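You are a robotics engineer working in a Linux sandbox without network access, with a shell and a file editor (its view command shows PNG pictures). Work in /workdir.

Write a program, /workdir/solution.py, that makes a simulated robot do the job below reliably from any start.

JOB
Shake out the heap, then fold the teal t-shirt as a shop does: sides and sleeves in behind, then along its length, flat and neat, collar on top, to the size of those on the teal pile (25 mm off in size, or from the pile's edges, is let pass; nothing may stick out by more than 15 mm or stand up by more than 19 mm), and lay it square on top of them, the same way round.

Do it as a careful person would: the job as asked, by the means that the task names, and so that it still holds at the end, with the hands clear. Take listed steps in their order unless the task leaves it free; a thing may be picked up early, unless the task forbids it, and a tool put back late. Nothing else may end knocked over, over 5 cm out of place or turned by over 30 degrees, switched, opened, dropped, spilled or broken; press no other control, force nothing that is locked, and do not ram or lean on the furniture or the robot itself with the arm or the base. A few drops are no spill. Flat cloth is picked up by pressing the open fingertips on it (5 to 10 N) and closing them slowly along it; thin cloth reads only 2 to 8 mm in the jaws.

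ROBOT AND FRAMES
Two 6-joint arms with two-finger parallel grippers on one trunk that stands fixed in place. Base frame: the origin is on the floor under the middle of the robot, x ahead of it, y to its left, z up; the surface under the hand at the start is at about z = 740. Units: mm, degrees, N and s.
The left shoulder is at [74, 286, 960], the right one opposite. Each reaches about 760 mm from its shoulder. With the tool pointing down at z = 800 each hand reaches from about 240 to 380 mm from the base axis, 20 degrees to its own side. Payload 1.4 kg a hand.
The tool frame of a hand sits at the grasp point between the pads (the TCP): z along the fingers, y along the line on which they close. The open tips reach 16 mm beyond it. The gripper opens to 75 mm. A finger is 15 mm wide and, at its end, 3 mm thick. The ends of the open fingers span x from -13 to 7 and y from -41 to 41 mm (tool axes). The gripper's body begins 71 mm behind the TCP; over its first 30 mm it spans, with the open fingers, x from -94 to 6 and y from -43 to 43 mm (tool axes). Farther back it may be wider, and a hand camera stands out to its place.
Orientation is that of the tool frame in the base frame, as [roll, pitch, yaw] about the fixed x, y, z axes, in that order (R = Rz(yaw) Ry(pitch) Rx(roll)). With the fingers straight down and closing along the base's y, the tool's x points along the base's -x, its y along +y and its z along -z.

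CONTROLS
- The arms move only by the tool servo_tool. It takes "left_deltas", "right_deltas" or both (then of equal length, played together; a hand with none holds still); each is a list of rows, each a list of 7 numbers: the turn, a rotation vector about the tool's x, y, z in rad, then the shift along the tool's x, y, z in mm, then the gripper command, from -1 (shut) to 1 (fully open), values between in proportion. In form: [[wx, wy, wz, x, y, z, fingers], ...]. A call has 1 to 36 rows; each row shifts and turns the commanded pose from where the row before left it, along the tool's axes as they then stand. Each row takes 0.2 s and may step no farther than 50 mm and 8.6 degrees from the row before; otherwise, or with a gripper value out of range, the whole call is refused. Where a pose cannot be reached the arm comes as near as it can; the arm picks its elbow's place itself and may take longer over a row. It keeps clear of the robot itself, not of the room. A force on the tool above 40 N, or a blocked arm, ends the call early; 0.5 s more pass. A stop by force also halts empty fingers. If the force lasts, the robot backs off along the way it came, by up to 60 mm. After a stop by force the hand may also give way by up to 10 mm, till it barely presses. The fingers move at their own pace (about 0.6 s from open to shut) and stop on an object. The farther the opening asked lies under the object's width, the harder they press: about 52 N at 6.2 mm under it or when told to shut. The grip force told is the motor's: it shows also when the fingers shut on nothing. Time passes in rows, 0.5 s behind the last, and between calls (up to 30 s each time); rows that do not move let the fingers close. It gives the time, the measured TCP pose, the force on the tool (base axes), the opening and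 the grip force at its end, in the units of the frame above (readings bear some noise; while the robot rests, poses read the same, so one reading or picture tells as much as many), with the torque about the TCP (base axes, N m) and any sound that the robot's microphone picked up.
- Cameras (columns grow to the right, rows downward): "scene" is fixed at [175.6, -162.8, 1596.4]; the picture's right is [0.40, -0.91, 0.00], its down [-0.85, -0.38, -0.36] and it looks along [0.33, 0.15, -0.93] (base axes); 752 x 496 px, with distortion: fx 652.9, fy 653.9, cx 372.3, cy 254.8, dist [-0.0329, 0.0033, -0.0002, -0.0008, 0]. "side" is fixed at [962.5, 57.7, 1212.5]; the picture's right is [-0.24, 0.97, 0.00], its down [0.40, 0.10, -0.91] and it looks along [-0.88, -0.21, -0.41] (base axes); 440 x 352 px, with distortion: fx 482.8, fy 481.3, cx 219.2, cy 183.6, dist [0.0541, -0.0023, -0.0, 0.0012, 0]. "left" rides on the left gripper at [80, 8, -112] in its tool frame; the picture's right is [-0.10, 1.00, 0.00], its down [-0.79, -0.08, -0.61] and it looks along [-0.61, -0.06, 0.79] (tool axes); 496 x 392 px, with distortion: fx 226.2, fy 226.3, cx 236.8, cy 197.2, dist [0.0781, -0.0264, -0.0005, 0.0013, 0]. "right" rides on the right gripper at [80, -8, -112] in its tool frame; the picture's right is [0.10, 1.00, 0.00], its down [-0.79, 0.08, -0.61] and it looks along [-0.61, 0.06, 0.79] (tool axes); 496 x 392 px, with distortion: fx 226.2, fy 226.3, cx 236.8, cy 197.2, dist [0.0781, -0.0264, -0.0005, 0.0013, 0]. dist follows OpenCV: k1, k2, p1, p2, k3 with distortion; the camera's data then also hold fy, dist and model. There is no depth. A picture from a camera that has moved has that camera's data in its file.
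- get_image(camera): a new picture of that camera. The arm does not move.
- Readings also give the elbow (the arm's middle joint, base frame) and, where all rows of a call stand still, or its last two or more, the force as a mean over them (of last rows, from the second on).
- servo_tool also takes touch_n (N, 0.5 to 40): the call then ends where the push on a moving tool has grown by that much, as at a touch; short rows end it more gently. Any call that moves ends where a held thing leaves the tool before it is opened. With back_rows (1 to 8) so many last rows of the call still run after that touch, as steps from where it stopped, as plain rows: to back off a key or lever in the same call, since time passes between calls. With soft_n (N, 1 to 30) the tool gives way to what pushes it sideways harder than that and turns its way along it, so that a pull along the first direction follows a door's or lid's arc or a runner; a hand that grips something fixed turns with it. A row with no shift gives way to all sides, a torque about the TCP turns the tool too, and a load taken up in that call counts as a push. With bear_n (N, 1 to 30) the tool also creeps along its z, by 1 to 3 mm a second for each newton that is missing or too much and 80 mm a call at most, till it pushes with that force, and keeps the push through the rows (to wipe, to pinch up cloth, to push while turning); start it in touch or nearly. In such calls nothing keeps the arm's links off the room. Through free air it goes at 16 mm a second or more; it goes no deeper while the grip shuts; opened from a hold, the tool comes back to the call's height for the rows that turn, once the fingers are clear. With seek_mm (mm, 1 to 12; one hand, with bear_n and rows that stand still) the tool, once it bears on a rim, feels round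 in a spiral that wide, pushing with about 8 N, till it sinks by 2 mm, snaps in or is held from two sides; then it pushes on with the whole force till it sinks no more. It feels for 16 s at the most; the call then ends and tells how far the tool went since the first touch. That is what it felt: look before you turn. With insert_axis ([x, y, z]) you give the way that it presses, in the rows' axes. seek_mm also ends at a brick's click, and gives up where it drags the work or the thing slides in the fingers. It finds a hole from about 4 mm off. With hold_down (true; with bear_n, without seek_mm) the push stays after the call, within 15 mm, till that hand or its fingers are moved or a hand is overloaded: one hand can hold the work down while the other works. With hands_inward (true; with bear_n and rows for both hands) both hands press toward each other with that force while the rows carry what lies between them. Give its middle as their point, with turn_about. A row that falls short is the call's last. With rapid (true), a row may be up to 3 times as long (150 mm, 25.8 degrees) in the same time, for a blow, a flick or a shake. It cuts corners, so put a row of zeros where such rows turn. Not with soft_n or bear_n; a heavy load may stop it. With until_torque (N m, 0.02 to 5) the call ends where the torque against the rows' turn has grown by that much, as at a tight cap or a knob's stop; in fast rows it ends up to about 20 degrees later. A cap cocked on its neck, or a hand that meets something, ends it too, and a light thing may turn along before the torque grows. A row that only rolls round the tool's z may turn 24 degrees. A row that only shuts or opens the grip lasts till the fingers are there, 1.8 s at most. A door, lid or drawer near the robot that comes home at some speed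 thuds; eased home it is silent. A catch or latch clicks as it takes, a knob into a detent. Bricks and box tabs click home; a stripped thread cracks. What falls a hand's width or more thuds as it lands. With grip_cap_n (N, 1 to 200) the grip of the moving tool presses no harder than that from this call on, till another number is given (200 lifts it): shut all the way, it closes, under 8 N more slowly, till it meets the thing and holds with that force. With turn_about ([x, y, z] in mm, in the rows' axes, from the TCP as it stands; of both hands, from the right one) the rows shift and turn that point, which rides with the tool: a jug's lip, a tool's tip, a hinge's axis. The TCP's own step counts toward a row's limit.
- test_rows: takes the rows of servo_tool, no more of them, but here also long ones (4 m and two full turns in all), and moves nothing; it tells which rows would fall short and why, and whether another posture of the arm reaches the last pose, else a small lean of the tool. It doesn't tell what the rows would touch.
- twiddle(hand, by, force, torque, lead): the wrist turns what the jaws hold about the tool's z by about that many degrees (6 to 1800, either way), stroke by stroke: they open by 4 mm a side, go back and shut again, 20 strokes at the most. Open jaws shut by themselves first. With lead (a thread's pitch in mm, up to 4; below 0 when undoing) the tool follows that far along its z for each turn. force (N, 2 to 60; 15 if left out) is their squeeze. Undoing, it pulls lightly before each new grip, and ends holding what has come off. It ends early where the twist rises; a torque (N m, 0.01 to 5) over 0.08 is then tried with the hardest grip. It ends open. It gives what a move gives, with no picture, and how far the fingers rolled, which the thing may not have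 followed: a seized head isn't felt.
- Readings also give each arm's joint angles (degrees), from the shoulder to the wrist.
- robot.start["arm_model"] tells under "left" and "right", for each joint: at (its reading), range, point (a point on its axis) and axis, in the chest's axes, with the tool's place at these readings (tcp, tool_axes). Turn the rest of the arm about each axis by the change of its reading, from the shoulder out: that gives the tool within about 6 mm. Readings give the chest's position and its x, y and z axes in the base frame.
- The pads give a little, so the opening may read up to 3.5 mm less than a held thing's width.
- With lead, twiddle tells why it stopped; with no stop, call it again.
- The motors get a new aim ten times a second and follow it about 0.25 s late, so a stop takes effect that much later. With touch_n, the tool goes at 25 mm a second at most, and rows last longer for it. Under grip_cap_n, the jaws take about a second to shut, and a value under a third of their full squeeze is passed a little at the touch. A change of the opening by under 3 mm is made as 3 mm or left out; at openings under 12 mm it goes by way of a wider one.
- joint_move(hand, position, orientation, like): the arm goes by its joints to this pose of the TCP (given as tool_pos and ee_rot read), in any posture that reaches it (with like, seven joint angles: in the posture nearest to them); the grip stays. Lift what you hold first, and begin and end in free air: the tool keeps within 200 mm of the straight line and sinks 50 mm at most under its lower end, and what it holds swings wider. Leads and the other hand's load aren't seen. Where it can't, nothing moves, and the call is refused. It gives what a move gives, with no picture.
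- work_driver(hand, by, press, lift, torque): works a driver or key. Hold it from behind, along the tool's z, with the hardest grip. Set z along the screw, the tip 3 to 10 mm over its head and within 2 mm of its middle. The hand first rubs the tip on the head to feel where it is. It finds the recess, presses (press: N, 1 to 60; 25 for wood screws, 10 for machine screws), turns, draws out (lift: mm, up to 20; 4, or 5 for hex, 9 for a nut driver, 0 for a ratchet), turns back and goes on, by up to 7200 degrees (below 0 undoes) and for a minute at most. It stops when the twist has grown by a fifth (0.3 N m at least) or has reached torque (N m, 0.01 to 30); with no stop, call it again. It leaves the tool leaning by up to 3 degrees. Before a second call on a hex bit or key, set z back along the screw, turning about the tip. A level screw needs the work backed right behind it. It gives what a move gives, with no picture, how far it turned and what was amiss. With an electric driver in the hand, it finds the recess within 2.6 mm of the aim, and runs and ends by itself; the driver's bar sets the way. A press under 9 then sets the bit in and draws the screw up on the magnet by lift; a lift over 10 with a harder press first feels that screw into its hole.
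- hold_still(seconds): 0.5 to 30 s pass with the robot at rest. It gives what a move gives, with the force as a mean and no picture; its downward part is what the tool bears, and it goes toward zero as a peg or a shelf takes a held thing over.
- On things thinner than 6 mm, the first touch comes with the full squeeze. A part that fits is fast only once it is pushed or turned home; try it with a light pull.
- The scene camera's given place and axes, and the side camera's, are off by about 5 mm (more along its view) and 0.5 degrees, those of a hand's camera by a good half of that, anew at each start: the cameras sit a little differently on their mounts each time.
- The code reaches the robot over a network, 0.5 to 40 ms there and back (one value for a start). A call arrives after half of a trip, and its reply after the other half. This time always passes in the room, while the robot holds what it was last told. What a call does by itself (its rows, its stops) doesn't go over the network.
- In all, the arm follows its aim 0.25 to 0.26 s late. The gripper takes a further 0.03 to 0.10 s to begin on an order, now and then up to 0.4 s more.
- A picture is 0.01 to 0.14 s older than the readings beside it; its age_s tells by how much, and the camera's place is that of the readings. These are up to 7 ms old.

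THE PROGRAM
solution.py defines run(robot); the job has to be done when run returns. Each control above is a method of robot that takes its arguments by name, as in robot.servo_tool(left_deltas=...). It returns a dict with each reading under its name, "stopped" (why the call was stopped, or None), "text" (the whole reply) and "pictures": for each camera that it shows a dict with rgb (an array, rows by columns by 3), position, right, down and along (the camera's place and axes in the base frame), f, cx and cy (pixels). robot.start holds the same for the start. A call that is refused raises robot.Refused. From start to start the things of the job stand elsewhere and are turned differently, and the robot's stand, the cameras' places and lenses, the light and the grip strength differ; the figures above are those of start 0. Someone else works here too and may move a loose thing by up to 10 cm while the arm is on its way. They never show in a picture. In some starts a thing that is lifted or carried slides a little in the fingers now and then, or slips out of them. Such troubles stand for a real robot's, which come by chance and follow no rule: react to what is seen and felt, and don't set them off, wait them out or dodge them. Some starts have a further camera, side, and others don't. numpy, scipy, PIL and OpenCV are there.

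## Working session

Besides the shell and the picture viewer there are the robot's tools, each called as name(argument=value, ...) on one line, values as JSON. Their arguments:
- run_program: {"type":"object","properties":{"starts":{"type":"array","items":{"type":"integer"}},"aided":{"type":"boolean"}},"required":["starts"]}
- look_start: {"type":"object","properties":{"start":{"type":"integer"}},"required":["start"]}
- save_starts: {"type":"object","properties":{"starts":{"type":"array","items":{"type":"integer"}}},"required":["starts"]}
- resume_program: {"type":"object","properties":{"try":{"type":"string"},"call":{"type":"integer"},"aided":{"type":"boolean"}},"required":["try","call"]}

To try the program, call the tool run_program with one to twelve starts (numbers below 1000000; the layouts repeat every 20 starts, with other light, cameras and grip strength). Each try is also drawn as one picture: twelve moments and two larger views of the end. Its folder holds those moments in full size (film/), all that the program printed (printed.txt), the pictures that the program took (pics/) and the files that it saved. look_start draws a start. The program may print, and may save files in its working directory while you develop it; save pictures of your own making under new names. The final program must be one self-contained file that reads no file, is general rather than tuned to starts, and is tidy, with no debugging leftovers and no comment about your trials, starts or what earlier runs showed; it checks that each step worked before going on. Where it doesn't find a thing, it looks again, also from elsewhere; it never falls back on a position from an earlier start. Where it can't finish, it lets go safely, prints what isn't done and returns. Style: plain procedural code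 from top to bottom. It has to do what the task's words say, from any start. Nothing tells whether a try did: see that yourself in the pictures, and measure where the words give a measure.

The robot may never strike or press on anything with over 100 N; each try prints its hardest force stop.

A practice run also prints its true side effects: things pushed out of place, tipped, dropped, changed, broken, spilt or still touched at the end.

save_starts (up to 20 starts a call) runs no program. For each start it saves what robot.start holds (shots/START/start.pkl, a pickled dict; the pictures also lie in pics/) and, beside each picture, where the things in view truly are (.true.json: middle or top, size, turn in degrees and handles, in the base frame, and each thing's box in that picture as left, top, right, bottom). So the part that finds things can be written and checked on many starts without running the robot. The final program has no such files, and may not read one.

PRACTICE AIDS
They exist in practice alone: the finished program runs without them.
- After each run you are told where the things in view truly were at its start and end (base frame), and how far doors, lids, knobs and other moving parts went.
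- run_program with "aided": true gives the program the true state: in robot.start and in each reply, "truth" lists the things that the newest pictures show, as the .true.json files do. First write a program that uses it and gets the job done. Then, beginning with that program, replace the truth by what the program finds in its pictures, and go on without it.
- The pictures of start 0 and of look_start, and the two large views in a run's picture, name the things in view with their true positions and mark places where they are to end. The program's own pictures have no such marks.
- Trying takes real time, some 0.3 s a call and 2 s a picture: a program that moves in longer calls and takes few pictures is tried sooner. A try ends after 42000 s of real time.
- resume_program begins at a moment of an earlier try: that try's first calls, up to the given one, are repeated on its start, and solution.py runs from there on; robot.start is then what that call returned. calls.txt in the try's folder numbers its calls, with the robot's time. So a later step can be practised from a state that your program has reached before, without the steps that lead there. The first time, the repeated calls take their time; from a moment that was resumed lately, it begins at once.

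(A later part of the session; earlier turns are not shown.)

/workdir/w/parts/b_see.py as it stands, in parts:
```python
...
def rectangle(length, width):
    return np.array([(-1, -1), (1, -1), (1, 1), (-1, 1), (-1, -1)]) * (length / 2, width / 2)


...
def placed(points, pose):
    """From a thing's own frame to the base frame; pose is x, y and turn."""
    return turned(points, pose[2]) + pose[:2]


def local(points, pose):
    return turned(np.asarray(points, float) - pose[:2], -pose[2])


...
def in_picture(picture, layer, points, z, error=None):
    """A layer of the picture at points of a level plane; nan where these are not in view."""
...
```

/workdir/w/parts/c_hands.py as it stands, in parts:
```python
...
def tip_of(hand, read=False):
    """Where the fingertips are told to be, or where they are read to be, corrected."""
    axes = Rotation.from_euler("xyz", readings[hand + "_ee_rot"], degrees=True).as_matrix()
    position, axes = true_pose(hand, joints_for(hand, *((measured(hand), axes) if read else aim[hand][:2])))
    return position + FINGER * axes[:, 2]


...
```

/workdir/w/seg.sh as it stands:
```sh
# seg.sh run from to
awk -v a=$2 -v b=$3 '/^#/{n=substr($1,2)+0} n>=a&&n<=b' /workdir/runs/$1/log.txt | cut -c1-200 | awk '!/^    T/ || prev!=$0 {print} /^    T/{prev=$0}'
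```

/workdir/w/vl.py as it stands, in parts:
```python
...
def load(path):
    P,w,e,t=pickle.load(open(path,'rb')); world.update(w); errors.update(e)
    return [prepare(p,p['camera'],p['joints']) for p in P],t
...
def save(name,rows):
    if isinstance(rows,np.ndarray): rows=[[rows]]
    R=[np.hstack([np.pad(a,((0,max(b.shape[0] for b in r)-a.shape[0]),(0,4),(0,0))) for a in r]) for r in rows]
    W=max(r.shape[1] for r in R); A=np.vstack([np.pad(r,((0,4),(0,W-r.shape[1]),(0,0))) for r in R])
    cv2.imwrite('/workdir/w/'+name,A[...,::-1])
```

View /workdir/w/o3.png

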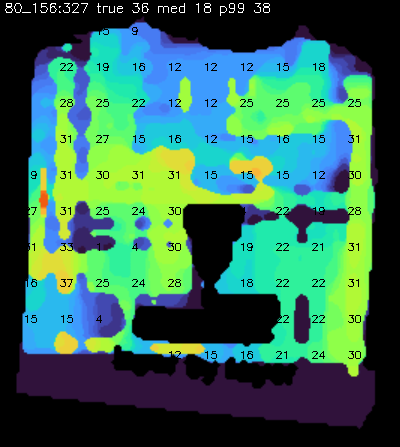

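View /workdir/w/o2.png

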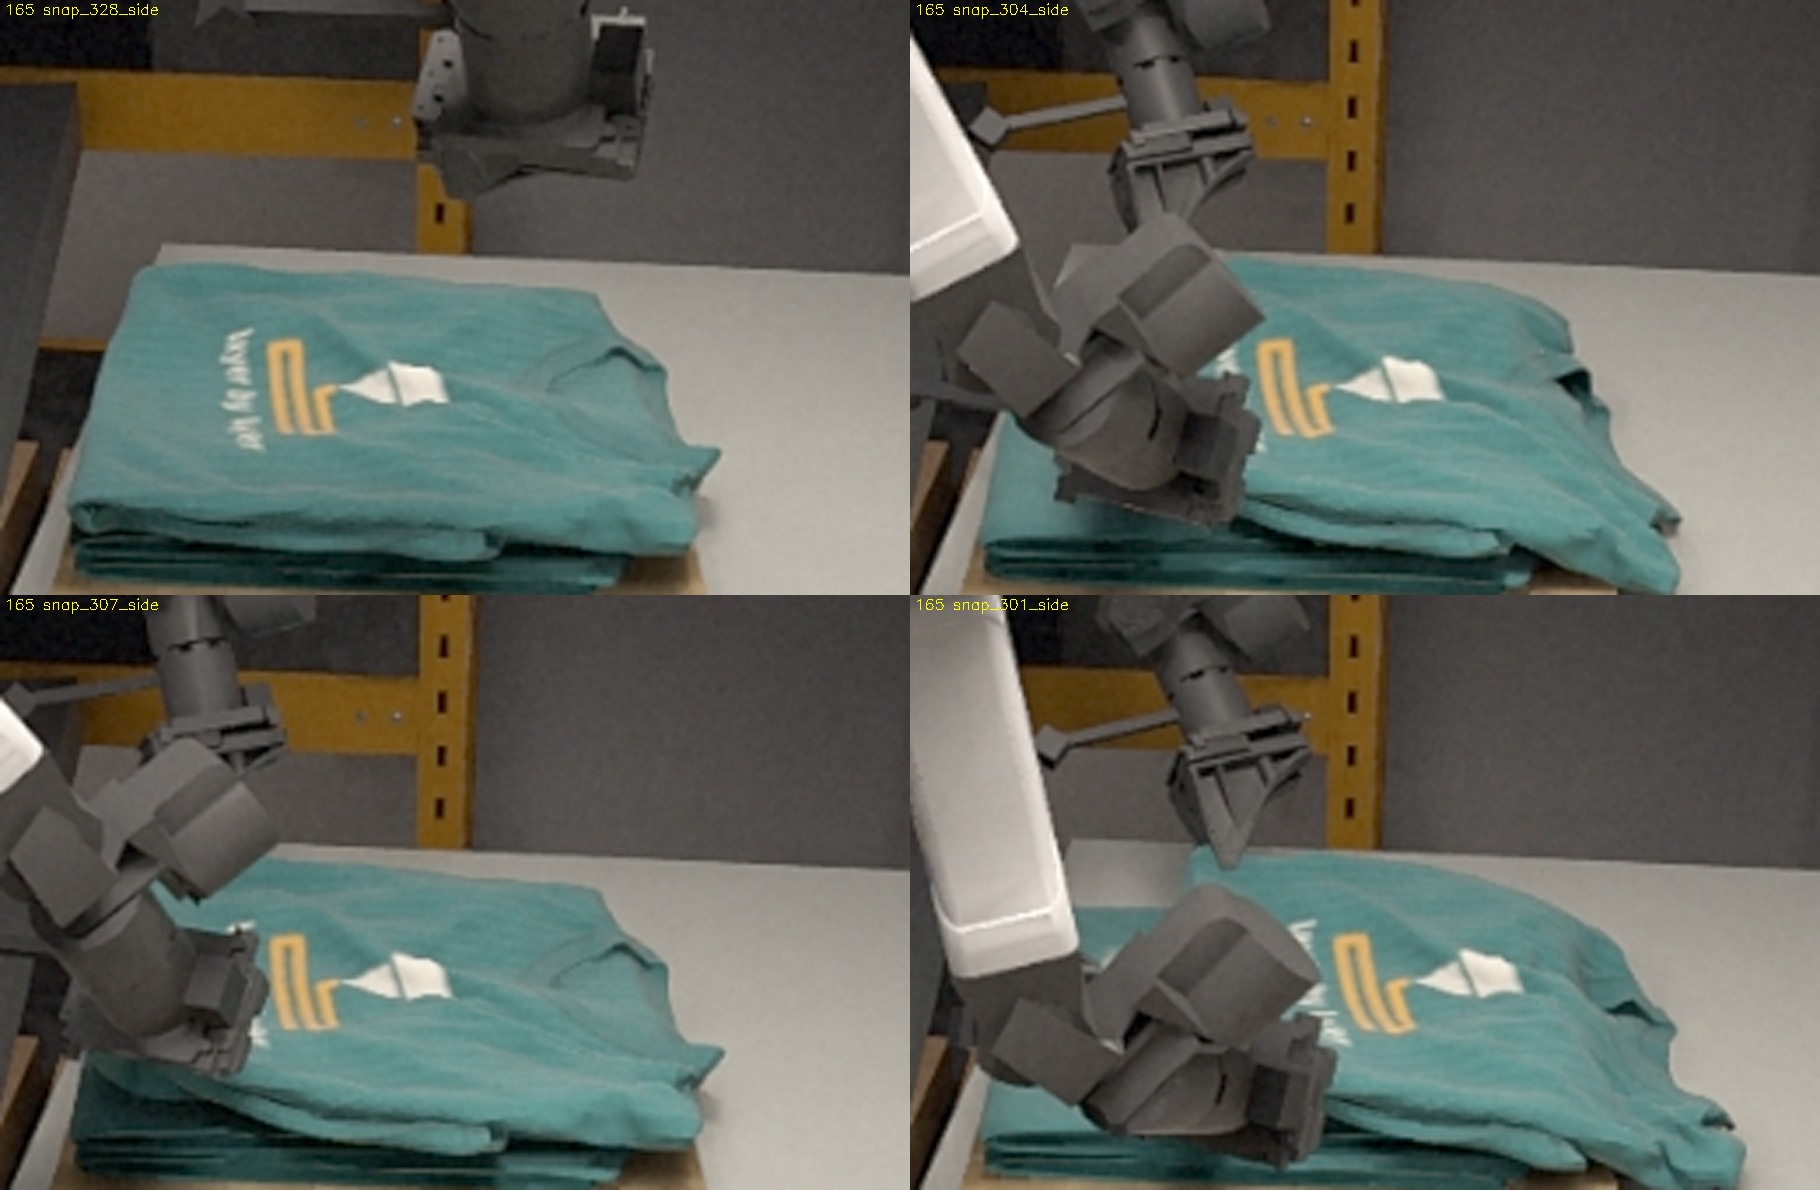

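```bash
cd /workdir/w; cat vl.py; cat > fin.py <<'E'
"""fin.py run_start:n ... : each scan picture mapped at the folded shirt's height, with the pile's true outline"""
from vl import *
rows=[]
for a in sys.argv[1:]:
    r,n=a.split(':'); r,s=r.split('_'); P,t=load(f'/workdir/runs/{int(r):03d}_start{s}/look_{int(n):03d}.pkl'); p=t['pile']; pose=np.array([*p['centre'][:2],p['yaw']+90])
    g=np.moveaxis(np.mgrid[250:-250:-1,200:-200:-1],0,-1).astype(float); G=placed(g,pose); row=[]
    for q in P:
        m=(np.nan_to_num(in_picture(q,'colour',G,800))[...,::-1].clip(0,1)**.7*255).astype(np.uint8).copy(); cv2.rectangle(m,(57,64),(343,436),(0,0,255),1)
        e=local(eye(q)[0][:2],pose); cv2.circle(m,(int(200-e[1]),int(250-e[0])),5,(255,0,255),2)
        T=t['teal t-shirt']
        for c in T['corners']+[T['neck']]: e=local(c[:2],pose); cv2.circle(m,(int(200-e[1]),int(250-e[0])),3,(0,255,255),1)
        row.append(m)
    rows+=[row[:3],row[3:]]
save('o.png',rows)
E
python3 fin.py 83_165:343
```

```text
import sys,pickle; sys.path.insert(0,'/workdir/w'); sys.path.insert(0,'/workdir/w/parts')
import numpy as np, cv2, glob, importlib, os
for f in sorted(glob.glob('/workdir/w/parts/?_*.py')): exec('from %s import *'%os.path.basename(f)[:-3])
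np.set_printoptions(precision=1,suppress=True,linewidth=200,legacy='1.25')
def load(path):
    P,w,e,t=pickle.load(open(path,'rb')); world.update(w); errors.update(e)
    return [prepare(p,p['camera'],p['joints']) for p in P],t
def px(p,s=1): # map image: x up, y left
    c=(np.asarray(p,float)[...,:2]-MAP_ORIGIN)/CELL
    return np.stack([(MAP_XY.shape[1]-1-c[...,1])*s,(MAP_XY.shape[0]-1-c[...,0])*s],-1)
def img(field,s=1):
    f=np.asarray(field,np.float32)
    if f.ndim==2: f=np.dstack([f]*3)
    bad=np.isnan(f).any(2); a=(np.nan_to_num(f).clip(0,1)*255).astype(np.uint8); a[bad]=(90,0,90)
    a=np.ascontiguousarray(a[::-1,::-1]); return cv2.resize(a,None,fx=s,fy=s,interpolation=cv2.INTER_CUBIC) if s!=1 else a
def colour(P,z=743,s=1,gain=1.5): return img(chart(P,'colour',z).clip(0,9)**0.7*gain*0.7,s)
def line(a,pts,c=(255,0,0),s=1,closed=False): cv2.polylines(a,[(px(pts,s)*8+(s-1)*4).round().astype(np.int32)],closed,c,1,cv2.LINE_AA,3)
def dot(a,p,c=(255,0,0),s=1,r=3): cv2.circle(a,tuple((px(p,s)+(s-1)/2).round().astype(int)),r,c,1)
def crop(a,x0,x1,y0,y1,s=1):
    (u0,v0),(u1,v1)=px([(x1,y1),(x0,y0)],s).astype(int); return a[max(v0,0):v1,max(u0,0):u1]
def truthdots(a,t,s=1):
    sh=t.get('teal t-shirt')
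    if sh and 'own_corners' in sh:
        for p in sh['own_corners']: dot(a,p,(255,255,0),s)
def save(name,rows):
    if isinstance(rows,np.ndarray): rows=[[rows]]
    R=[np.hstack([np.pad(a,((0,max(b.shape[0] for b in r)-a.shape[0]),(0,4),(0,0))) for a in r]) for r in rows]
    W=max(r.shape[1] for r in R); A=np.vstack([np.pad(r,((0,4),(0,W-r.shape[1]),(0,0))) for r in R])
    cv2.imwrite('/workdir/w/'+name,A[...,::-1])
```

View /workdir/w/o.png

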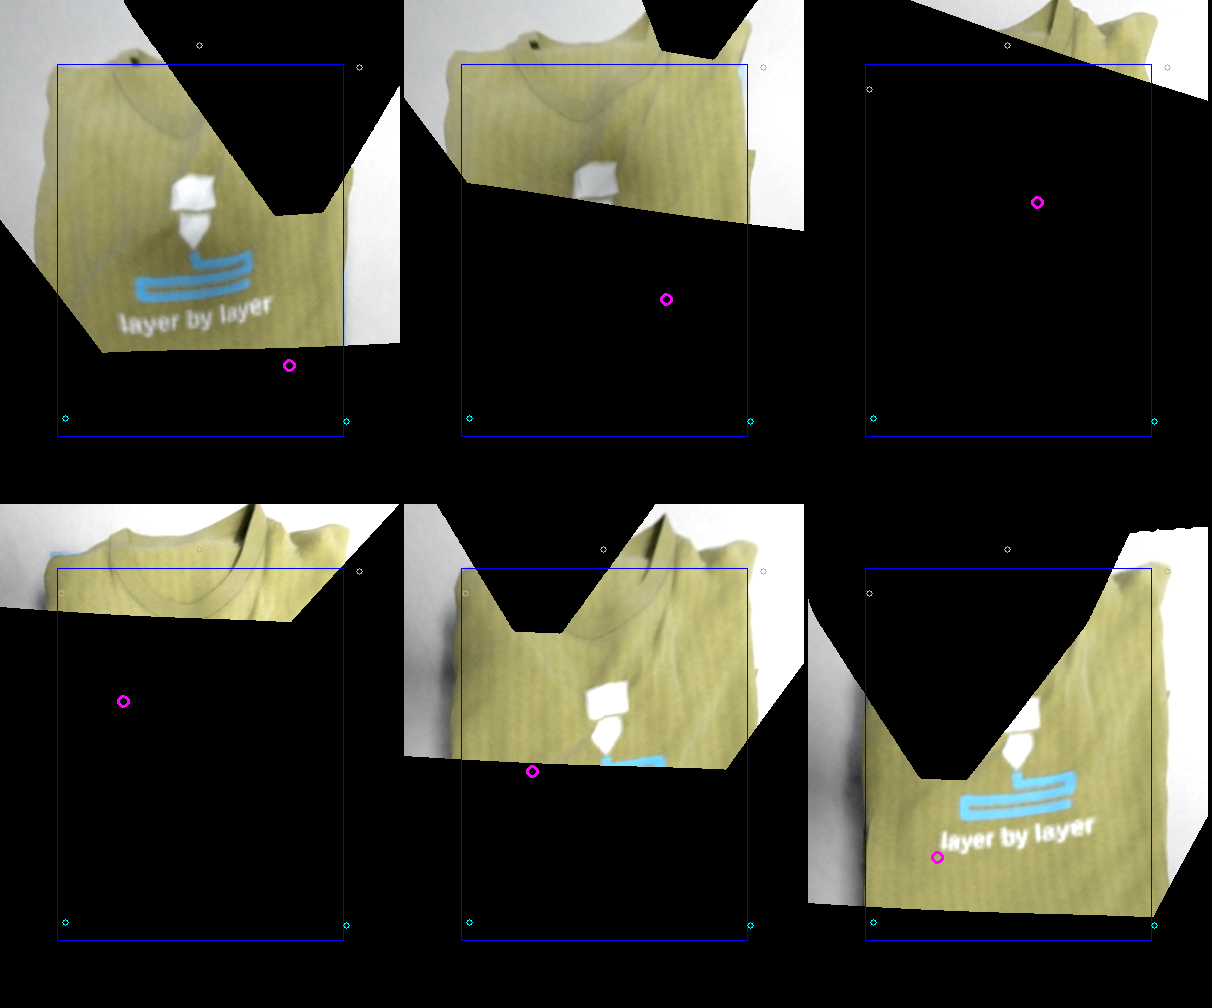

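```bash
cd /workdir/w; cat > tr.py <<'E'
"""tr.py run from to : tips and true corners per call"""
from vl import *
r,a,b=sys.argv[1],int(sys.argv[2]),int(sys.argv[3]); fs=sorted(glob.glob(f'/workdir/runs/{r}/st/*.pkl'),key=lambda f:int(f.split('/')[-1][:-4]))
SS=[pickle.load(open(f,'rb')) for f in fs]; g=lambda v:'('+','.join('%.0f'%x for x in v)+')'
for S,N in zip(SS,SS[1:]):
    if a<=S['n']<=b:
        errors.update(S['errors']); aim.update(S['aim']); readings.update(N['readings']); t=S['truth']['teal t-shirt']
        print(S['n'],*[g(tip_of(h,True))+'w%.0f'%readings[h+'_grip_width'] for h in HANDS],'C',*map(g,t['corners']),'N',g(t['neck']),'top',t['top_z'],'P',g(S['truth']['pile']['centre'][:2]))
E
python3 tr.py 083_start165 190 231; python3 tr.py 083_start165 283 330; echo; python3 tr.py 080_start156 183 212;  python3 tr.py 080_start156 276 314; grep -h "^packet\|^grips\|^follow\|JUDGE" ../runs/080_start156/log.txt
```

```text
190 (335,263,1089)w41 (346,-298,1108)w42 C (759,176,755) (442,149,758) (469,-119,746) (810,-93,762) N (737,38,763) top 791.0 P (312,-618)
191 (335,263,1089)w41 (346,-298,1108)w42 C (759,176,755) (442,149,758) (469,-119,746) (810,-93,762) N (737,38,763) top 791.0 P (312,-618)
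192 (477,161,1026)w0 (357,-117,1100)w0 C (759,176,755) (442,149,758) (469,-119,746) (810,-93,762) N (737,38,763) top 791.0 P (312,-618)
195 (393,108,1176)w0 (441,-529,1087)w0 C (759,176,755) (442,149,758) (469,-119,746) (810,-93,762) N (737,38,763) top 791.0 P (312,-618)
198 (338,263,1089)w0 (345,-301,1109)w0 C (759,176,755) (442,149,758) (469,-119,746) (810,-93,762) N (737,38,763) top 791.0 P (312,-618)
199 (472,179,839)w45 (506,-134,841)w46 C (759,176,755) (442,149,758) (469,-119,746) (810,-93,762) N (737,38,763) top 791.0 P (312,-618)
200 (468,178,786)w45 (503,-134,787)w46 C (759,176,755) (442,149,758) (469,-119,746) (810,-93,762) N (737,38,763) top 791.0 P (312,-618)
201 (467,177,761)w45 (502,-134,764)w45 C (759,176,755) (442,149,758) (469,-119,746) (810,-93,762) N (737,38,763) top 791.0 P (312,-618)
202 (476,158,762)w45 (500,-104,765)w46 C (759,176,755) (442,149,758) (469,-116,746) (810,-93,762) N (737,38,763) top 791.0 P (312,-618)
205 (479,126,764)w45 (501,-77,767)w46 C (758,177,756) (445,130,760) (471,-108,771) (810,-93,762) N (737,38,763) top 791.0 P (312,-618)
208 (480,125,763)w5 (502,-76,768)w6 C (757,177,755) (448,127,773) (473,-104,779) (810,-93,762) N (738,38,763) top 791.0 P (312,-618)
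209 (477,137,754)w5 (502,-90,761)w6 C (757,177,756) (444,137,765) (472,-115,773) (810,-93,762) N (737,38,763) top 791.0 P (312,-618)
212 (644,155,756)w5 (671,-72,766)w6 C (904,195,755) (605,152,763) (641,-98,775) (966,-72,763) N (889,56,763) top 792.0 P (312,-618)
215 (644,155,756)w5 (672,-71,770)w30 C (904,195,755) (605,152,763) (636,-106,764) (966,-72,763) N (889,56,763) top 792.0 P (312,-618)
216 (645,155,756)w5 (667,-142,798)w30 C (904,193,755) (606,152,763) (634,-116,764) (966,-72,762) N (889,55,763) top 791.0 P (312,-618)
219 (645,155,756)w5 (667,-143,799)w0 C (904,193,755) (606,152,763) (634,-116,764) (966,-72,762) N (889,55,763) top 791.0 P (312,-618)
220 (645,155,756)w5 (677,-56,761)w0 C (904,193,755) (606,152,763) (638,-115,759) (967,-72,762) N (889,55,763) top 791.0 P (312,-618)
223 (646,154,759)w30 (677,-56,761)w0 C (904,193,755) (595,149,759) (638,-115,759) (966,-72,762) N (889,55,763) top 791.0 P (312,-618)
224 (628,224,799)w30 (677,-56,761)w0 C (904,193,755) (595,149,758) (638,-115,759) (966,-72,762) N (889,55,763) top 791.0 P (312,-618)
227 (628,225,799)w30 (673,-59,808)w0 C (904,193,755) (594,149,758) (635,-117,760) (966,-72,762) N (889,55,763) top 791.0 P (312,-618)
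230 (338,263,1087)w30 (344,-295,1108)w0 C (904,193,755) (594,149,758) (635,-117,760) (966,-72,762) N (889,55,763) top 791.0 P (312,-618)
283 (339,262,1090)w0 (345,-300,1108)w0 C (904,193,755) (595,150,760) (635,-117,760) (966,-72,762) N (889,55,763) top 791.0 P (387,13)
284 (610,169,838)w45 (672,-135,847)w45 C (904,193,755) (595,150,760) (635,-117,760) (966,-72,762) N (889,55,763) top 791.0 P (387,13)
285 (609,170,787)w45 (671,-135,795)w45 C (904,193,755) (595,150,760) (635,-117,760) (966,-72,762) N (889,55,763) top 791.0 P (387,13)
286 (609,167,763)w45 (670,-135,766)w45 C (904,193,755) (595,150,760) (635,-117,760) (966,-72,762) N (889,55,763) top 791.0 P (387,13)
287 (619,145,772)w45 (667,-108,777)w45 C (904,193,755) (595,149,758) (635,-117,760) (967,-72,762) N (889,55,763) top 791.0 P (387,13)
290 (626,119,772)w45 (664,-80,778)w45 C (904,193,755) (598,132,768) (636,-111,762) (967,-72,762) N (889,55,763) top 791.0 P (387,13)
293 (627,119,772)w6 (665,-80,777)w5 C (904,193,755) (597,125,777) (638,-105,781) (967,-72,762) N (889,55,763) top 791.0 P (387,13)
294 (610,131,826)w6 (655,-98,826)w5 C (880,184,755) (579,134,829) (628,-119,832) (944,-82,762) N (866,46,763) top 836.0 P (387,13)
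297 (419,127,820)w6 (408,-110,825)w5 C (700,117,756) (391,136,827) (379,-130,835) (694,-159,761) N (652,-16,764) top 836.0 P (387,13)
300 (359,132,822)w6 (351,-106,827)w4 C (645,123,751) (333,142,831) (325,-125,841) (641,-153,757) N (645,-11,742) top 842.0 P (387,13)
303 (308,133,826)w6 (301,-100,830)w4 C (602,136,777) (284,143,837) (270,-112,833) (604,-153,759) N (616,-1,742) top 850.0 P (387,13)
306 (256,135,827)w6 (248,-94,832)w4 C (557,142,793) (234,142,841) (219,-106,837) (563,-155,799) N (591,3,767) top 856.0 P (387,13)
309 (254,134,815)w6 (244,-94,819)w4 C (556,142,793) (232,140,830) (215,-106,825) (561,-156,800) N (591,3,770) top 844.0 P (387,13)
312 (254,134,815)w6 (244,-94,819)w31 C (556,142,793) (232,140,830) (214,-119,826) (561,-156,800) N (591,3,770) top 836.0 P (387,13)
313 (254,134,815)w6 (224,-165,861)w31 C (555,142,793) (232,140,830) (210,-125,814) (561,-156,800) N (591,3,770) top 836.0 P (387,13)
316 (254,134,815)w6 (225,-164,862)w0 C (555,143,793) (232,140,830) (210,-125,814) (561,-156,800) N (591,3,770) top 836.0 P (387,13)
317 (254,134,815)w6 (248,-76,806)w0 C (555,143,793) (232,140,830) (210,-121,818) (561,-156,800) N (591,3,770) top 836.0 P (387,13)
320 (249,137,813)w30 (248,-76,806)w0 C (555,143,793) (229,147,822) (210,-121,818) (561,-156,798) N (591,3,770) top 834.0 P (387,13)
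321 (240,206,859)w30 (248,-76,806)w0 C (555,143,793) (226,156,809) (210,-121,818) (561,-156,799) N (591,3,770) top 825.0 P (387,13)
324 (240,206,859)w30 (243,-80,860)w0 C (555,143,793) (226,156,808) (208,-124,815) (561,-156,799) N (591,3,770) top 825.0 P (387,13)
327 (339,263,1094)w30 (349,-299,1112)w0 C (555,143,793) (226,156,808) (208,-124,815) (561,-156,799) N (591,3,770) top 825.0 P (387,13)
330 (339,263,1094)w30 (349,-299,1112)w0 C (555,143,793) (226,156,808) (208,-124,815) (561,-156,799) N (591,3,770) top 825.0 P (387,13)

183 (341,262,1095)w41 (341,-300,1087)w41 C (460,177,760) (445,-101,771) (754,-109,764) (761,159,760) N (730,3,753) top 784.0 P (392,-603)
184 (341,262,1095)w41 (341,-300,1087)w41 C (460,177,760) (445,-101,771) (754,-109,764) (761,159,760) N (730,3,753) top 784.0 P (392,-603)
185 (472,159,1024)w0 (366,-138,1079)w0 C (460,177,760) (445,-101,771) (754,-109,764) (761,159,760) N (730,3,753) top 784.0 P (392,-603)
188 (384,99,1183)w0 (442,-522,1069)w0 C (460,177,760) (445,-101,771) (754,-109,764) (761,159,760) N (730,3,753) top 784.0 P (392,-603)
191 (339,263,1095)w0 (340,-301,1086)w0 C (460,177,760) (445,-101,771) (754,-109,764) (761,159,760) N (730,3,753) top 784.0 P (392,-603)
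192 (494,192,836)w45 (476,-117,837)w45 C (460,177,760) (445,-101,771) (754,-109,764) (761,159,760) N (730,3,753) top 784.0 P (392,-603)
193 (493,192,784)w45 (473,-116,783)w45 C (460,177,760) (445,-101,771) (754,-109,764) (761,159,760) N (730,3,753) top 784.0 P (392,-603)
194 (490,191,758)w45 (473,-115,759)w45 C (460,177,760) (445,-101,771) (754,-109,764) (761,159,760) N (730,3,753) top 784.0 P (392,-603)
195 (495,171,760)w45 (476,-86,761)w45 C (460,177,760) (445,-101,771) (754,-109,764) (761,159,760) N (730,3,753) top 784.0 P (392,-603)
198 (494,137,759)w45 (481,-61,761)w45 C (460,155,763) (445,-90,759) (754,-109,764) (761,160,760) N (730,3,753) top 789.0 P (392,-603)
201 (494,137,759)w7 (481,-60,760)w6 C (462,157,772) (453,-88,778) (754,-109,764) (760,160,760) N (730,3,753) top 784.0 P (392,-603)
202 (493,149,753)w7 (478,-72,753)w6 C (459,165,766) (450,-98,772) (753,-108,764) (757,160,760) N (728,3,754) top 783.0 P (392,-603)
205 (667,141,755)w7 (653,-82,757)w6 C (633,161,764) (620,-104,771) (910,-118,764) (922,150,757) N (886,-6,753) top 784.0 P (392,-603)
208 (669,141,757)w7 (654,-82,759)w30 C (635,161,767) (606,-102,757) (910,-118,764) (922,150,758) N (887,-7,754) top 784.0 P (392,-603)
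209 (669,141,757)w7 (640,-154,796)w30 C (635,161,767) (600,-102,755) (910,-118,764) (922,150,758) N (887,-7,754) top 784.0 P (392,-603)
212 (669,141,757)w7 (639,-154,795)w0 C (635,161,767) (600,-102,755) (910,-118,764) (922,150,758) N (887,-7,754) top 784.0 P (392,-603)
276 (339,261,1096)w0 (338,-302,1088)w0 C (628,168,758) (602,-99,751) (910,-118,764) (923,149,758) N (887,-7,754) top 784.0 P (399,25)
277 (660,185,845)w45 (635,-124,843)w45 C (628,168,758) (602,-99,751) (910,-118,764) (923,149,758) N (887,-7,754) top 784.0 P (399,25)
278 (658,185,791)w45 (632,-124,787)w45 C (628,168,758) (602,-99,751) (910,-118,764) (923,149,758) N (887,-7,754) top 784.0 P (399,25)
279 (657,184,761)w45 (634,-123,763)w45 C (628,168,758) (602,-99,751) (910,-118,764) (923,149,758) N (887,-7,754) top 784.0 P (399,25)
280 (659,159,770)w45 (634,-93,766)w45 C (628,168,758) (601,-99,751) (910,-118,764) (923,149,758) N (887,-7,754) top 784.0 P (399,25)
283 (659,131,770)w45 (643,-70,770)w45 C (627,160,757) (609,-100,763) (910,-118,764) (923,149,758) N (887,-7,754) top 784.0 P (399,25)
286 (659,130,770)w5 (643,-69,771)w5 C (633,152,774) (613,-92,780) (910,-118,764) (923,149,758) N (887,-7,754) top 785.0 P (399,25)
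287 (645,142,822)w5 (624,-86,825)w5 C (619,160,825) (596,-104,834) (880,-121,764) (897,144,758) N (858,-10,754) top 835.0 P (399,25)
290 (432,136,819)w5 (419,-93,820)w5 C (406,154,826) (392,-115,834) (685,-123,765) (695,144,769) N (663,-9,754) top 836.0 P (399,25)
293 (267,145,814)w5 (254,-77,813)w5 C (247,163,831) (227,-93,821) (537,-107,796) (555,168,795) N (572,7,776) top 841.0 P (378,28)
296 (267,145,814)w5 (250,-80,811)w30 C (247,163,831) (228,-102,813) (537,-107,796) (555,168,795) N (572,7,776) top 841.0 P (378,28)
297 (267,145,814)w5 (232,-151,853)w30 C (247,163,831) (222,-104,803) (537,-107,796) (554,168,795) N (572,7,777) top 841.0 P (378,28)
300 (267,145,814)w5 (233,-151,854)w0 C (247,163,831) (222,-104,803) (537,-107,796) (554,168,795) N (572,7,777) top 841.0 P (378,28)
301 (267,145,814)w5 (256,-64,800)w0 C (247,163,831) (222,-104,803) (537,-107,796) (554,168,795) N (572,7,777) top 841.0 P (378,28)
304 (268,147,813)w30 (256,-64,800)w0 C (241,171,820) (223,-104,802) (537,-107,796) (554,168,795) N (572,7,777) top 828.0 P (378,28)
305 (255,218,855)w30 (256,-64,800)w0 C (238,174,811) (223,-104,802) (537,-107,796) (554,168,795) N (572,7,777) top 823.0 P (378,28)
308 (255,218,855)w30 (252,-68,854)w0 C (238,174,811) (222,-105,802) (537,-107,796) (554,168,795) N (572,7,777) top 823.0 P (378,28)
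311 (340,260,1097)w30 (341,-298,1090)w0 C (238,174,811) (222,-105,802) (537,-107,796) (554,168,795) N (572,7,777) top 823.0 P (378,28)
314 (340,260,1097)w30 (341,-298,1090)w0 C (238,174,811) (222,-105,802) (537,-107,796) (554,168,795) N (572,7,777) top 823.0 P (378,28)
follow [681.   33.7 -90. ] [683.5  39.5 -86.8] 0.9710144927536232
packet [446.5  42.3  -3.4] [335.7 292. ] [282.0, 290.0, 282.0, 272.0]
grips {'left': array([ 35.9, 111.4, 739.1]), 'right': array([  34.6, -114.3,  739.5])}
packet [606.8  35.1  -4.4] [344. 297.] [281.0, 294.0, 283.0, 270.5]
follow [606.8  35.1  -4.4] [607.2  36.3  -4.6] 0.9736842105263158
grips {'left': array([ 37.7, 111.9, 741.8]), 'right': array([  38.3, -116.5,  743.6])}
JUDGE corners [[-147, 138, 24], [-149, -141, 15], [166, -126, 9], [168, 149, 8]] neck [195, -11, -10] middle [6, 4, 12] top 36.0 own [[122, 56, 8], [116, -65, 6], [79, 53, 13], [59, 11, 5]] pile in board [-29.7   4.2] 1.4091557832700499
```

```bash
cd /workdir/w; cat > /tmp/p.py <<'E'
from vl import *
ims=[]
for a in sys.argv[2:]:
    r,n=a.split(':'); r,s=r.split('_'); P,t=load(f'/workdir/runs/{int(r):03d}_start{s}/look_{int(n):03d}.pkl'); T=t['teal t-shirt']; c=np.array(T['centre'][:2])
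    G=np.moveaxis(np.mgrid[230:-230:-1,200:-200:-1],0,-1)+c
    for q in P:
        m=(np.nan_to_num(in_picture(q,'colour',G,float(sys.argv[1]))).clip(0,1)**.7*255).astype(np.uint8).copy()
        if (m[100:360,80:320].sum(2)>0).mean()<.7: continue
        for e in T['corners']+[T['neck']]+T['own_corners'][:2]: cv2.circle(m,(int(200-e[1]+c[1]),int(230-e[0]+c[0])),3,(255,0,0),1)
        cv2.putText(m,a+' %s'%eye(q)[0].round(),(4,14),0,.45,(255,0,0)); ims.append(m)
save('o.png',[ims[i:i+4] for i in range(0,len(ims),4)])
E
cp /tmp/p.py pk.py; python3 pk.py 762 80_156:191 83_165:198 77_130:204
```

```text
(no output)
```

View /workdir/w/o.png

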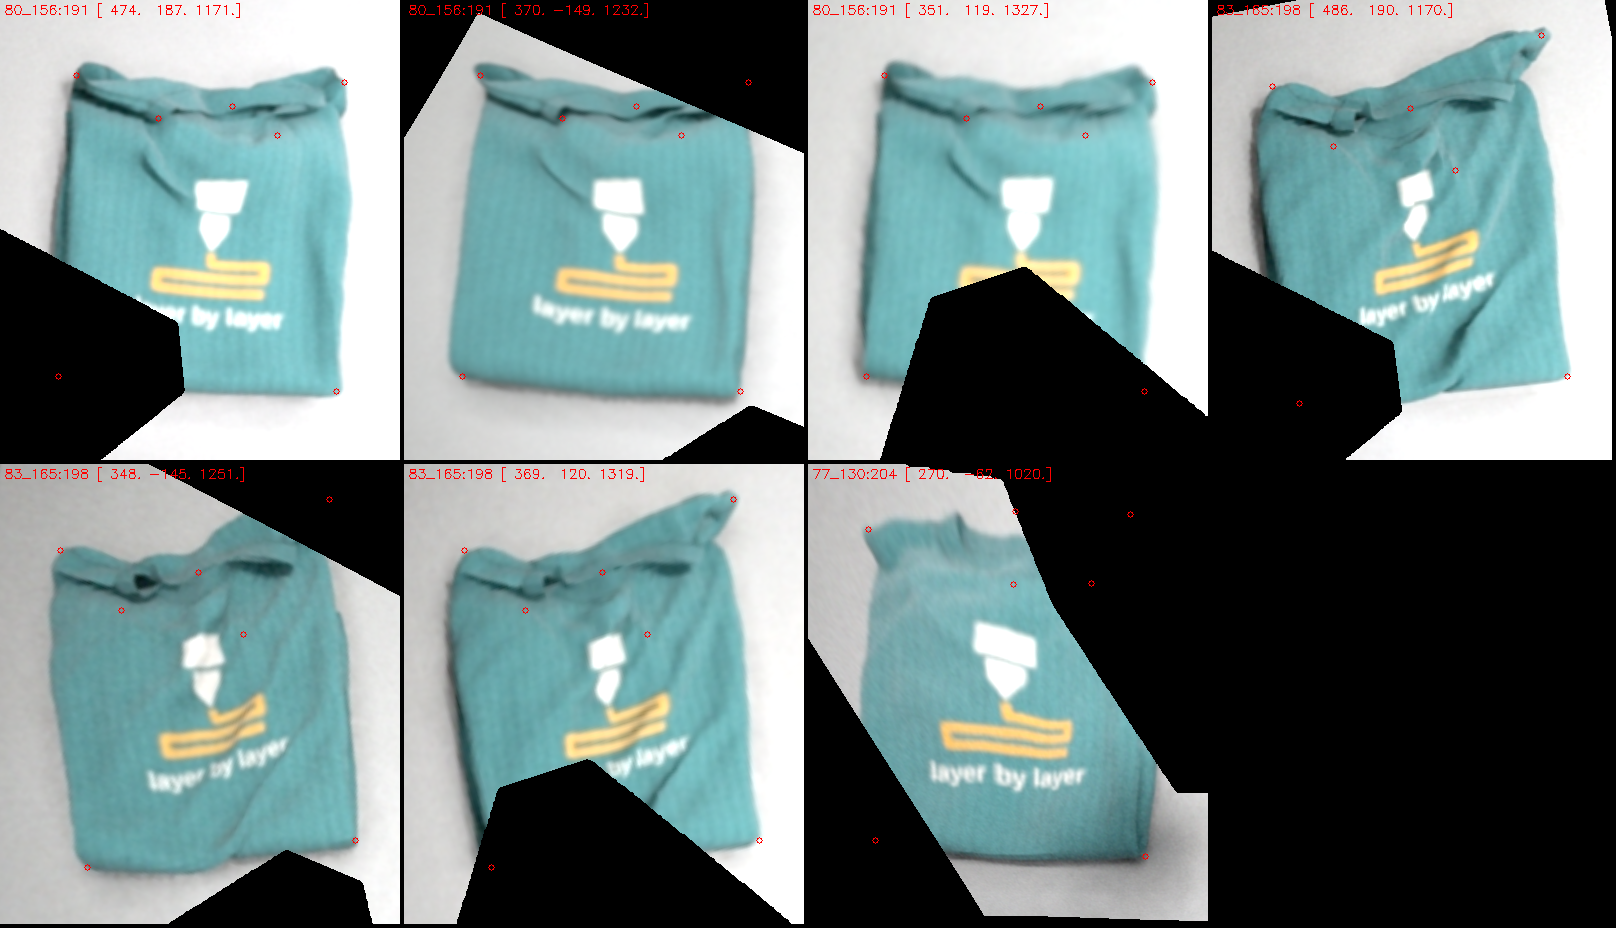

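```bash
cd /workdir/w; ls -d parts_*; for p in parts_K parts_L parts_M; do echo == $p; ls -l --time-style=full-iso $p/d_shirt.py; sed -n '/^def fold_length/,/^def find_packet/p' $p/d_shirt.py | tail -28; done | cut -c1-170; ls -ld --time-style=full-iso ../runs/07[5-9]*; sh seg.sh 077_start130 154 204 | cut -c1-170
```

```text
parts_A
parts_B
parts_C
parts_D
parts_E
parts_F
parts_G
parts_H
parts_I
parts_J
parts_K
parts_L
parts_M
parts_N
parts_O
parts_T
== parts_K
-rw-r--r-- 1 agent agent 26153 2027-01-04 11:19:17.281740523 +0000 parts_K/d_shirt.py
    hem = find_end(field, HEM_END, range(-66, -11, 3), (-50, -230))
    lane = np.ptp(side_edges(field, chest, -590)) / 2 - 14
    ends = {hand: SHOULDER - edge_at(field, chest, (-SIDE[hand] * (lane - 6) - 8, SHOULDER), (-SIDE[hand] * (lane - 6) + 8, SHOULDER))
            for hand in HANDS}
    print("lane", lane, ends, chest, hem, np.ptp(side_edges(field, hem, -50)))
    pinch({hand: tip(hand, chest, ends[hand] + 2, 0)[:2] for hand in HANDS}, headings(chest), 0.2, 3, 27)
    y = farthest(hem)
    go((chest, SHOULDER + 25, 30), (chest, SHOULDER + 65, 52), (chest, SHOULDER + 130, 52), (hem, y, 54))
    pivot = (0, -110)
    drawn = moved(hem, (0, (placed(pivot, hem)[0] - pivot[1] + (SHOULDER + y) / 2 - 215) / unit(hem[2])[1]))
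    hem = draw([hem] + [pivoted(drawn, pivot, turn) for turn in np.linspace(hem[2], -94, 7)], y)
    picture = take_picture("scene")
    devrun.keep([picture])
    print("stroke", y, drawn, hem)
    seen, share = search(in_picture(picture, "cloth", MAP_XY, TABLE_Z + 8), HEM_END, range(-111, -50, 3), 10)
    print("hem", seen, share, bearing(seen[:2] - middle()) - 90)
    hem = seen if share > 0.4 else hem
    hem[2] = bearing(hem[:2] - middle()) - 90
    y = farthest(hem)
    go((hem, local(middle(), hem)[1] + 10, 48), (hem, y, 56))
    hem = draw([hem, moved(hem, (0, y - PAST_HEM - 25))], y)
    print("stroke", y, hem)
    go((hem, y - 10, 70), (hem, PAST_HEM - 24, 120), (hem, PAST_HEM - 8, 70), (hem, PAST_HEM, 25))
    let_go(HANDS)
    retire(HANDS)


def find_packet(pictures):
== parts_L
-rw-r--r-- 1 agent agent 25606 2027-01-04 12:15:45.052125824 +0000 parts_L/d_shirt.py
    hem = find_end(field, HEM_END, range(-66, -11, 3), (-50, -230))
    lane = np.ptp(side_edges(field, chest, -590)) / 2 - 14
    ends = {hand: SHOULDER - edge_at(field, chest, (-SIDE[hand] * (lane - 6) - 8, SHOULDER), (-SIDE[hand] * (lane - 6) + 8, SHOULDER))
            for hand in HANDS}
    print("lane", lane, ends, chest, hem, np.ptp(side_edges(field, hem, -50)))
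    pinch({hand: tip(hand, chest, ends[hand] + 2, 0)[:2] for hand in HANDS}, headings(chest), 0.2, 3, 27)
    y = farthest(hem)
    go((chest, SHOULDER + 25, 30), (chest, SHOULDER + 65, 52), (chest, SHOULDER + 130, 52), (hem, y, 54))
    pivot = (0, -110)
    drawn = moved(hem, (0, (placed(pivot, hem)[0] - pivot[1] + (SHOULDER + y) / 2 - 215) / unit(hem[2])[1]))
    hem = draw([hem] + [pivoted(drawn, pivot, turn) for turn in np.linspace(hem[2], -94, 7)], y)
    picture = take_picture("scene")
    devrun.keep([picture])
    print("stroke", y, drawn, hem)
    seen, share = search(in_picture(picture, "cloth", MAP_XY, TABLE_Z + 8), HEM_END, range(-111, -50, 3), 10)
    print("hem", seen, share, bearing(seen[:2] - middle()) - 90)
    hem = seen if share > 0.4 else hem
    hem[2] = bearing(hem[:2] - middle()) - 90
    y = farthest(hem)
    go((hem, local(middle(), hem)[1] + 10, 48), (hem, y, 56))
    hem = draw([hem, moved(hem, (0, y - PAST_HEM - 25))], y)
    print("stroke", y, hem)
    go((hem, y - 10, 70), (hem, PAST_HEM - 24, 120), (hem, PAST_HEM - 8, 70), (hem, PAST_HEM, 25))
    let_go(HANDS)
    retire(HANDS)


def find_packet(pictures):
== parts_M
-rw-r--r-- 1 agent agent 27959 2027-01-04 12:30:01.626231703 +0000 parts_M/d_shirt.py

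    field, shirt = cloth_on_table(look(), TABLE_Z + 9)
    chest = find_end(field, CHEST_END, range(-78, -23, 3), (-450, -590))
    hem = find_end(field, HEM_END, range(-66, -11, 3), (-50, -300))
    outline = traced(shirt, hem, lambda x, y: y > -170)
    lane = np.ptp(side_edges(field, chest, -590)) / 2 - 25
    lanes = {hand: -SIDE[hand] * lane for hand in HANDS}
    ends = {hand: SHOULDER - edge_at(field, chest, (x - 8, SHOULDER), (x + 8, SHOULDER)) for hand, x in lanes.items()}
    print("lane", lane, ends, chest, hem, np.ptp(side_edges(field, hem, -50)))
    pinch({hand: tip(hand, chest, ends[hand] + 9, 0)[:2] for hand in HANDS}, headings(UPRIGHT, chest), 0.2, 3, UPRIGHT[1])
    lanes = {hand: local(tip_of(hand, read=True)[:2], chest)[0] - 2 * SIDE[hand] for hand in HANDS}
    y = farthest(TIPPED, -320, -4)
    go(UPRIGHT, (chest, SHOULDER + 35, 30), (chest, SHOULDER + 75, 52))
    go(TIPPED, (chest, SHOULDER + 140, 52), (hem, y, 54))
    pivot = (0, -110)
    spare = placed(pivot, hem)[0] - pivot[1] + (SHOULDER + y) / 2 - max(near_edge(0) - 30, 190)
    drawn = moved(hem, (0, spare / unit(hem[2])[1]))
    hem = draw([pivoted(drawn, pivot, turn) for turn in np.linspace(hem[2], -94, 7)], y)
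    end = farthest(STRETCHED, PAST_HEM, 25)
    print("stroke", lanes, y, drawn, hem, end)
    go(TIPPED, (hem, local(middle(), hem)[1] + 10, 48), (hem, -170, 62))
    go(STRETCHED, (hem, -110, 72), (hem, end - 30, 120))
    go(STRETCHED, (hem, end - 10, 70), (hem, end, 25))
    let_go(HANDS)
    retire(HANDS)


def find_packet(pictures):
drwxr-xr-x 5 agent agent 4096 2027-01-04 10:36:05.884678451 +0000 ../runs/075_start86
drwxr-xr-x 5 agent agent 4096 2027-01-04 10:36:33.012679595 +0000 ../runs/075_start97
drwxr-xr-x 5 agent agent 4096 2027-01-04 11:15:58.412779364 +0000 ../runs/076_start102
drwxr-xr-x 5 agent agent 4096 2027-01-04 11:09:58.428764180 +0000 ../runs/076_start115
drwxr-xr-x 5 agent agent 4096 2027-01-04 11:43:39.196849413 +0000 ../runs/077_start124
drwxr-xr-x 5 agent agent 4096 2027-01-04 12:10:40.092917780 +0000 ../runs/077_start130
drwxr-xr-x 4 agent agent 4096 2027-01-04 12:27:31.644960445 +0000 ../runs/078_start130
drwxr-xr-x 5 agent agent 4096 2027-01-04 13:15:08.529080944 +0000 ../runs/079_start133
drwxr-xr-x 5 agent agent 4096 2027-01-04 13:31:00.085121079 +0000 ../runs/079_start144
#154 2r 219.4s 8R  |l 334,259,1113 e0,-3,2 F1,-0,2 w0.0 |r 338,-303,1113 e2,-3,2 F2,-0,3 w0.0
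LOOK 154
    T [[731, 269, 758], [794, 235, 746], [372, -62, 751], [435, -95, 751]] neck [349, -205, 742] open 0.5 top 807.0
end [792.3 275.1 -43.4] 0.7764705882352941
end [761.7 274.  -34.7] 0.6623376623376623
lane 129.5 {'left': -648.0, 'right': -638.5} [825.9 240.  -48.6] [772.5 265.4 -39.7] 260.5
#155 4r 221.9s 8R  |l 249,-99,834 e-3,-3,10 F0,-2,-0 w45.2 |r 442,-284,829 e5,-1,6 F-0,-1,1 w45.4
#156 4r 222.8s 2  |l 250,-95,781 e-2,1,8 F-2,3,1 w45.2 |r 441,-285,778 e4,-2,7 F0,-0,-0 w45.4
#157 12r 223.9s 3  |l 254,-101,766 e3,-9,25 F-1,-1,12 w45.2 |r 438,-284,756 e8,-2,14 F2,-1,9 w45.4
#158 7r 224.7s 1  |l 254,-101,766 e2,-7,21 F-1,0,8 w45.2 |r 438,-284,756 e7,-3,13 F2,-0,9 w45.4
#159 17r 226.2s 1  |l 261,-102,767 e9,-8,22 F0,-0,9 w0.0 |r 431,-287,756 e1,-5,13 F0,-1,4 w1.5
#160 18r 227.3s 1  |l 257,-106,767 e4,-12,21 F-0,0,6 w52.1
#161 17r 228.4s 3  |l 251,-90,773 e-2,4,-6 F0,-1,-2 w52.1
    T [[731, 269, 758], [794, 235, 746], [371, -63, 752], [433, -96, 751]] neck [345, -206, 742] open 0.5 top 807.0
#162 14r 229.5s 3  |l 258,-104,766 e7,-11,25 F-2,1,10 w52.1
    T [[731, 269, 758], [794, 235, 746], [371, -63, 752], [433, -97, 751]] neck [346, -209, 742] open 0.5 top 808.0
#163 8r 230.2s 1  |l 257,-104,766 e4,-8,18 F-2,3,5 w52.1
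#164 13r 231.3s 1  |l 261,-106,767 e8,-10,19 F-0,2,5 w2.1
#165 39r 234.3s 10R  |l 388,9,814 e-1,-3,5 F-3,3,-0 w1.9 |r 590,-156,810 e-2,-1,6 F-1,0,-1 w1.5
    T [[731, 269, 758], [794, 235, 746], [390, -63, 768], [445, -98, 754]] neck [510, -69, 790] open 0.4 top 819.0
#168 15r 235.3s 2  |l 396,1,775 e8,-11,19 F-1,0,5 w1.9 |r 597,-156,767 e4,-1,16 F-2,-1,3 w1.5
    T [[731, 269, 758], [794, 235, 746], [396, -64, 767], [450, -99, 755]] neck [510, -79, 777] open 0.4 top 804.0
#171 69r 239.2s 16R  |l 336,258,765 e10,-15,16 F-1,-3,7 w1.9 |r 313,-21,755 e6,-1,8 F-2,-2,2 w1.3
    T [[749, 155, 759], [764, 87, 746], [277, 203, 764], [284, 138, 754]] neck [322, 107, 775] open 0.4 top 796.0
#174 14r 240.2s 2  |l 337,255,770 e0,-4,5 F-0,-1,0 w1.9 |r 314,-21,758 e2,0,3 F1,2,-1 w1.3
    T [[750, 155, 759], [764, 87, 746], [276, 204, 764], [283, 139, 753]] neck [322, 107, 776] open 0.4 top 797.0
PEEK 175
stroke -435.0 [711.3 191.8 -39.7] [761.2  98.1 -94. ]
hem [769.9 142.1 -84.6] 0.6753246753246753 -87.16553191390587
#176 48r 243.9s 14  |l 633,269,811 e-3,-2,5 F-8,-1,0 w1.9 |r 645,-7,812 e-2,2,8 F-6,-2,0 w1.3
    T [[750, 155, 759], [765, 87, 746], [553, 206, 771], [528, 147, 763]] neck [631, 113, 817] open 0.29 top 846.0
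#179 18r 245.2s 4R  |l 639,267,769 e3,-3,18 F-8,-1,2 w1.9 |r 649,-6,759 e3,0,11 F-6,-2,1 w1.3
    T [[751, 154, 759], [766, 86, 746], [558, 206, 767], [533, 147, 762]] neck [653, 114, 780] open 0.29 top 795.0
#182 40r 247.5s 8  |l 444,264,764 e25,-5,15 F4,-1,5 w1.9 |r 452,-18,760 e17,7,11 F5,3,0 w1.3
    T [[586, 121, 759], [587, 45, 746], [386, 207, 767], [362, 148, 763]] neck [443, 112, 770] open 0.3 top 782.0
#185 17r 248.4s 2  |l 446,262,771 e1,-2,6 F-3,-0,1 w1.9 |r 454,-17,766 e2,1,6 F-2,-1,1 w1.3
    T [[586, 121, 759], [588, 45, 746], [386, 206, 767], [362, 148, 764]] neck [444, 112, 772] open 0.3 top 782.0
stroke -125.0 [571.9 133.5 -87.2]
#186 52r 252.0s 14  |l 633,268,783 e1,-2,7 F3,0,-0 w1.9 |r 642,-6,778 e-0,2,5 F0,-0,-1 w1.3
    T [[597, 122, 756], [598, 44, 746], [549, 206, 765], [526, 153, 764]] neck [621, 113, 781] open 0.27 top 806.0
#189 14r 253.2s 1  |l 632,268,784 e1,-2,8 F-0,0,2 w40.9 |r 644,-5,780 e2,2,7 F1,0,1 w41.2
#190 9r 254.7s 5  |l 630,272,951 e1,-1,0 F-1,-0,-0 w40.9 |r 640,-9,931 e-1,0,-15 F-4,-1,-2 w41.2
#191 3r 256.9s 8R  |l 338,260,1117 e4,-2,6 F2,0,2 w40.9 |r 340,-302,1115 e3,-2,4 F2,1,2 w41.2
MARK fold_length 191 12:02:14
    T [[597, 122, 756], [598, 44, 746], [548, 207, 765], [526, 153, 764]] neck [670, 120, 742] open 0.3 top 781.0
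    board [464.0, -585.0, 744.0] 0.0 [ 462.4 -587.4    0.2]
#192 3r 258.7s 6R  |l 350,-74,905 e1,-6,2 F-3,2,-1 w0.0
#194 2r 259.8s 3R  |l 454,-72,909 e-0,-5,5 F1,-2,1 w0.0
#196 2r 261.0s 3R  |l 560,-67,910 e0,-3,6 F-0,1,0 w0.0
#198 2r 262.1s 3R  |l 568,75,911 e4,0,7 F5,-3,2 w0.0
#200 2r 263.3s 3R  |l 463,73,899 e3,-2,-4 F2,-2,1 w0.0
#202 2r 264.4s 3R  |l 353,74,899 e1,-1,-1 F3,-2,1 w0.0
#204 2r 266.0s 5R  |l 332,255,1118 e-2,-6,7 F1,0,2 w0.0
PEEK 204
MARK scan1 204 12:02:31
    board [464.0, -585.0, 744.0] 0.0 [ 462.4 -587.4    0.2]
```

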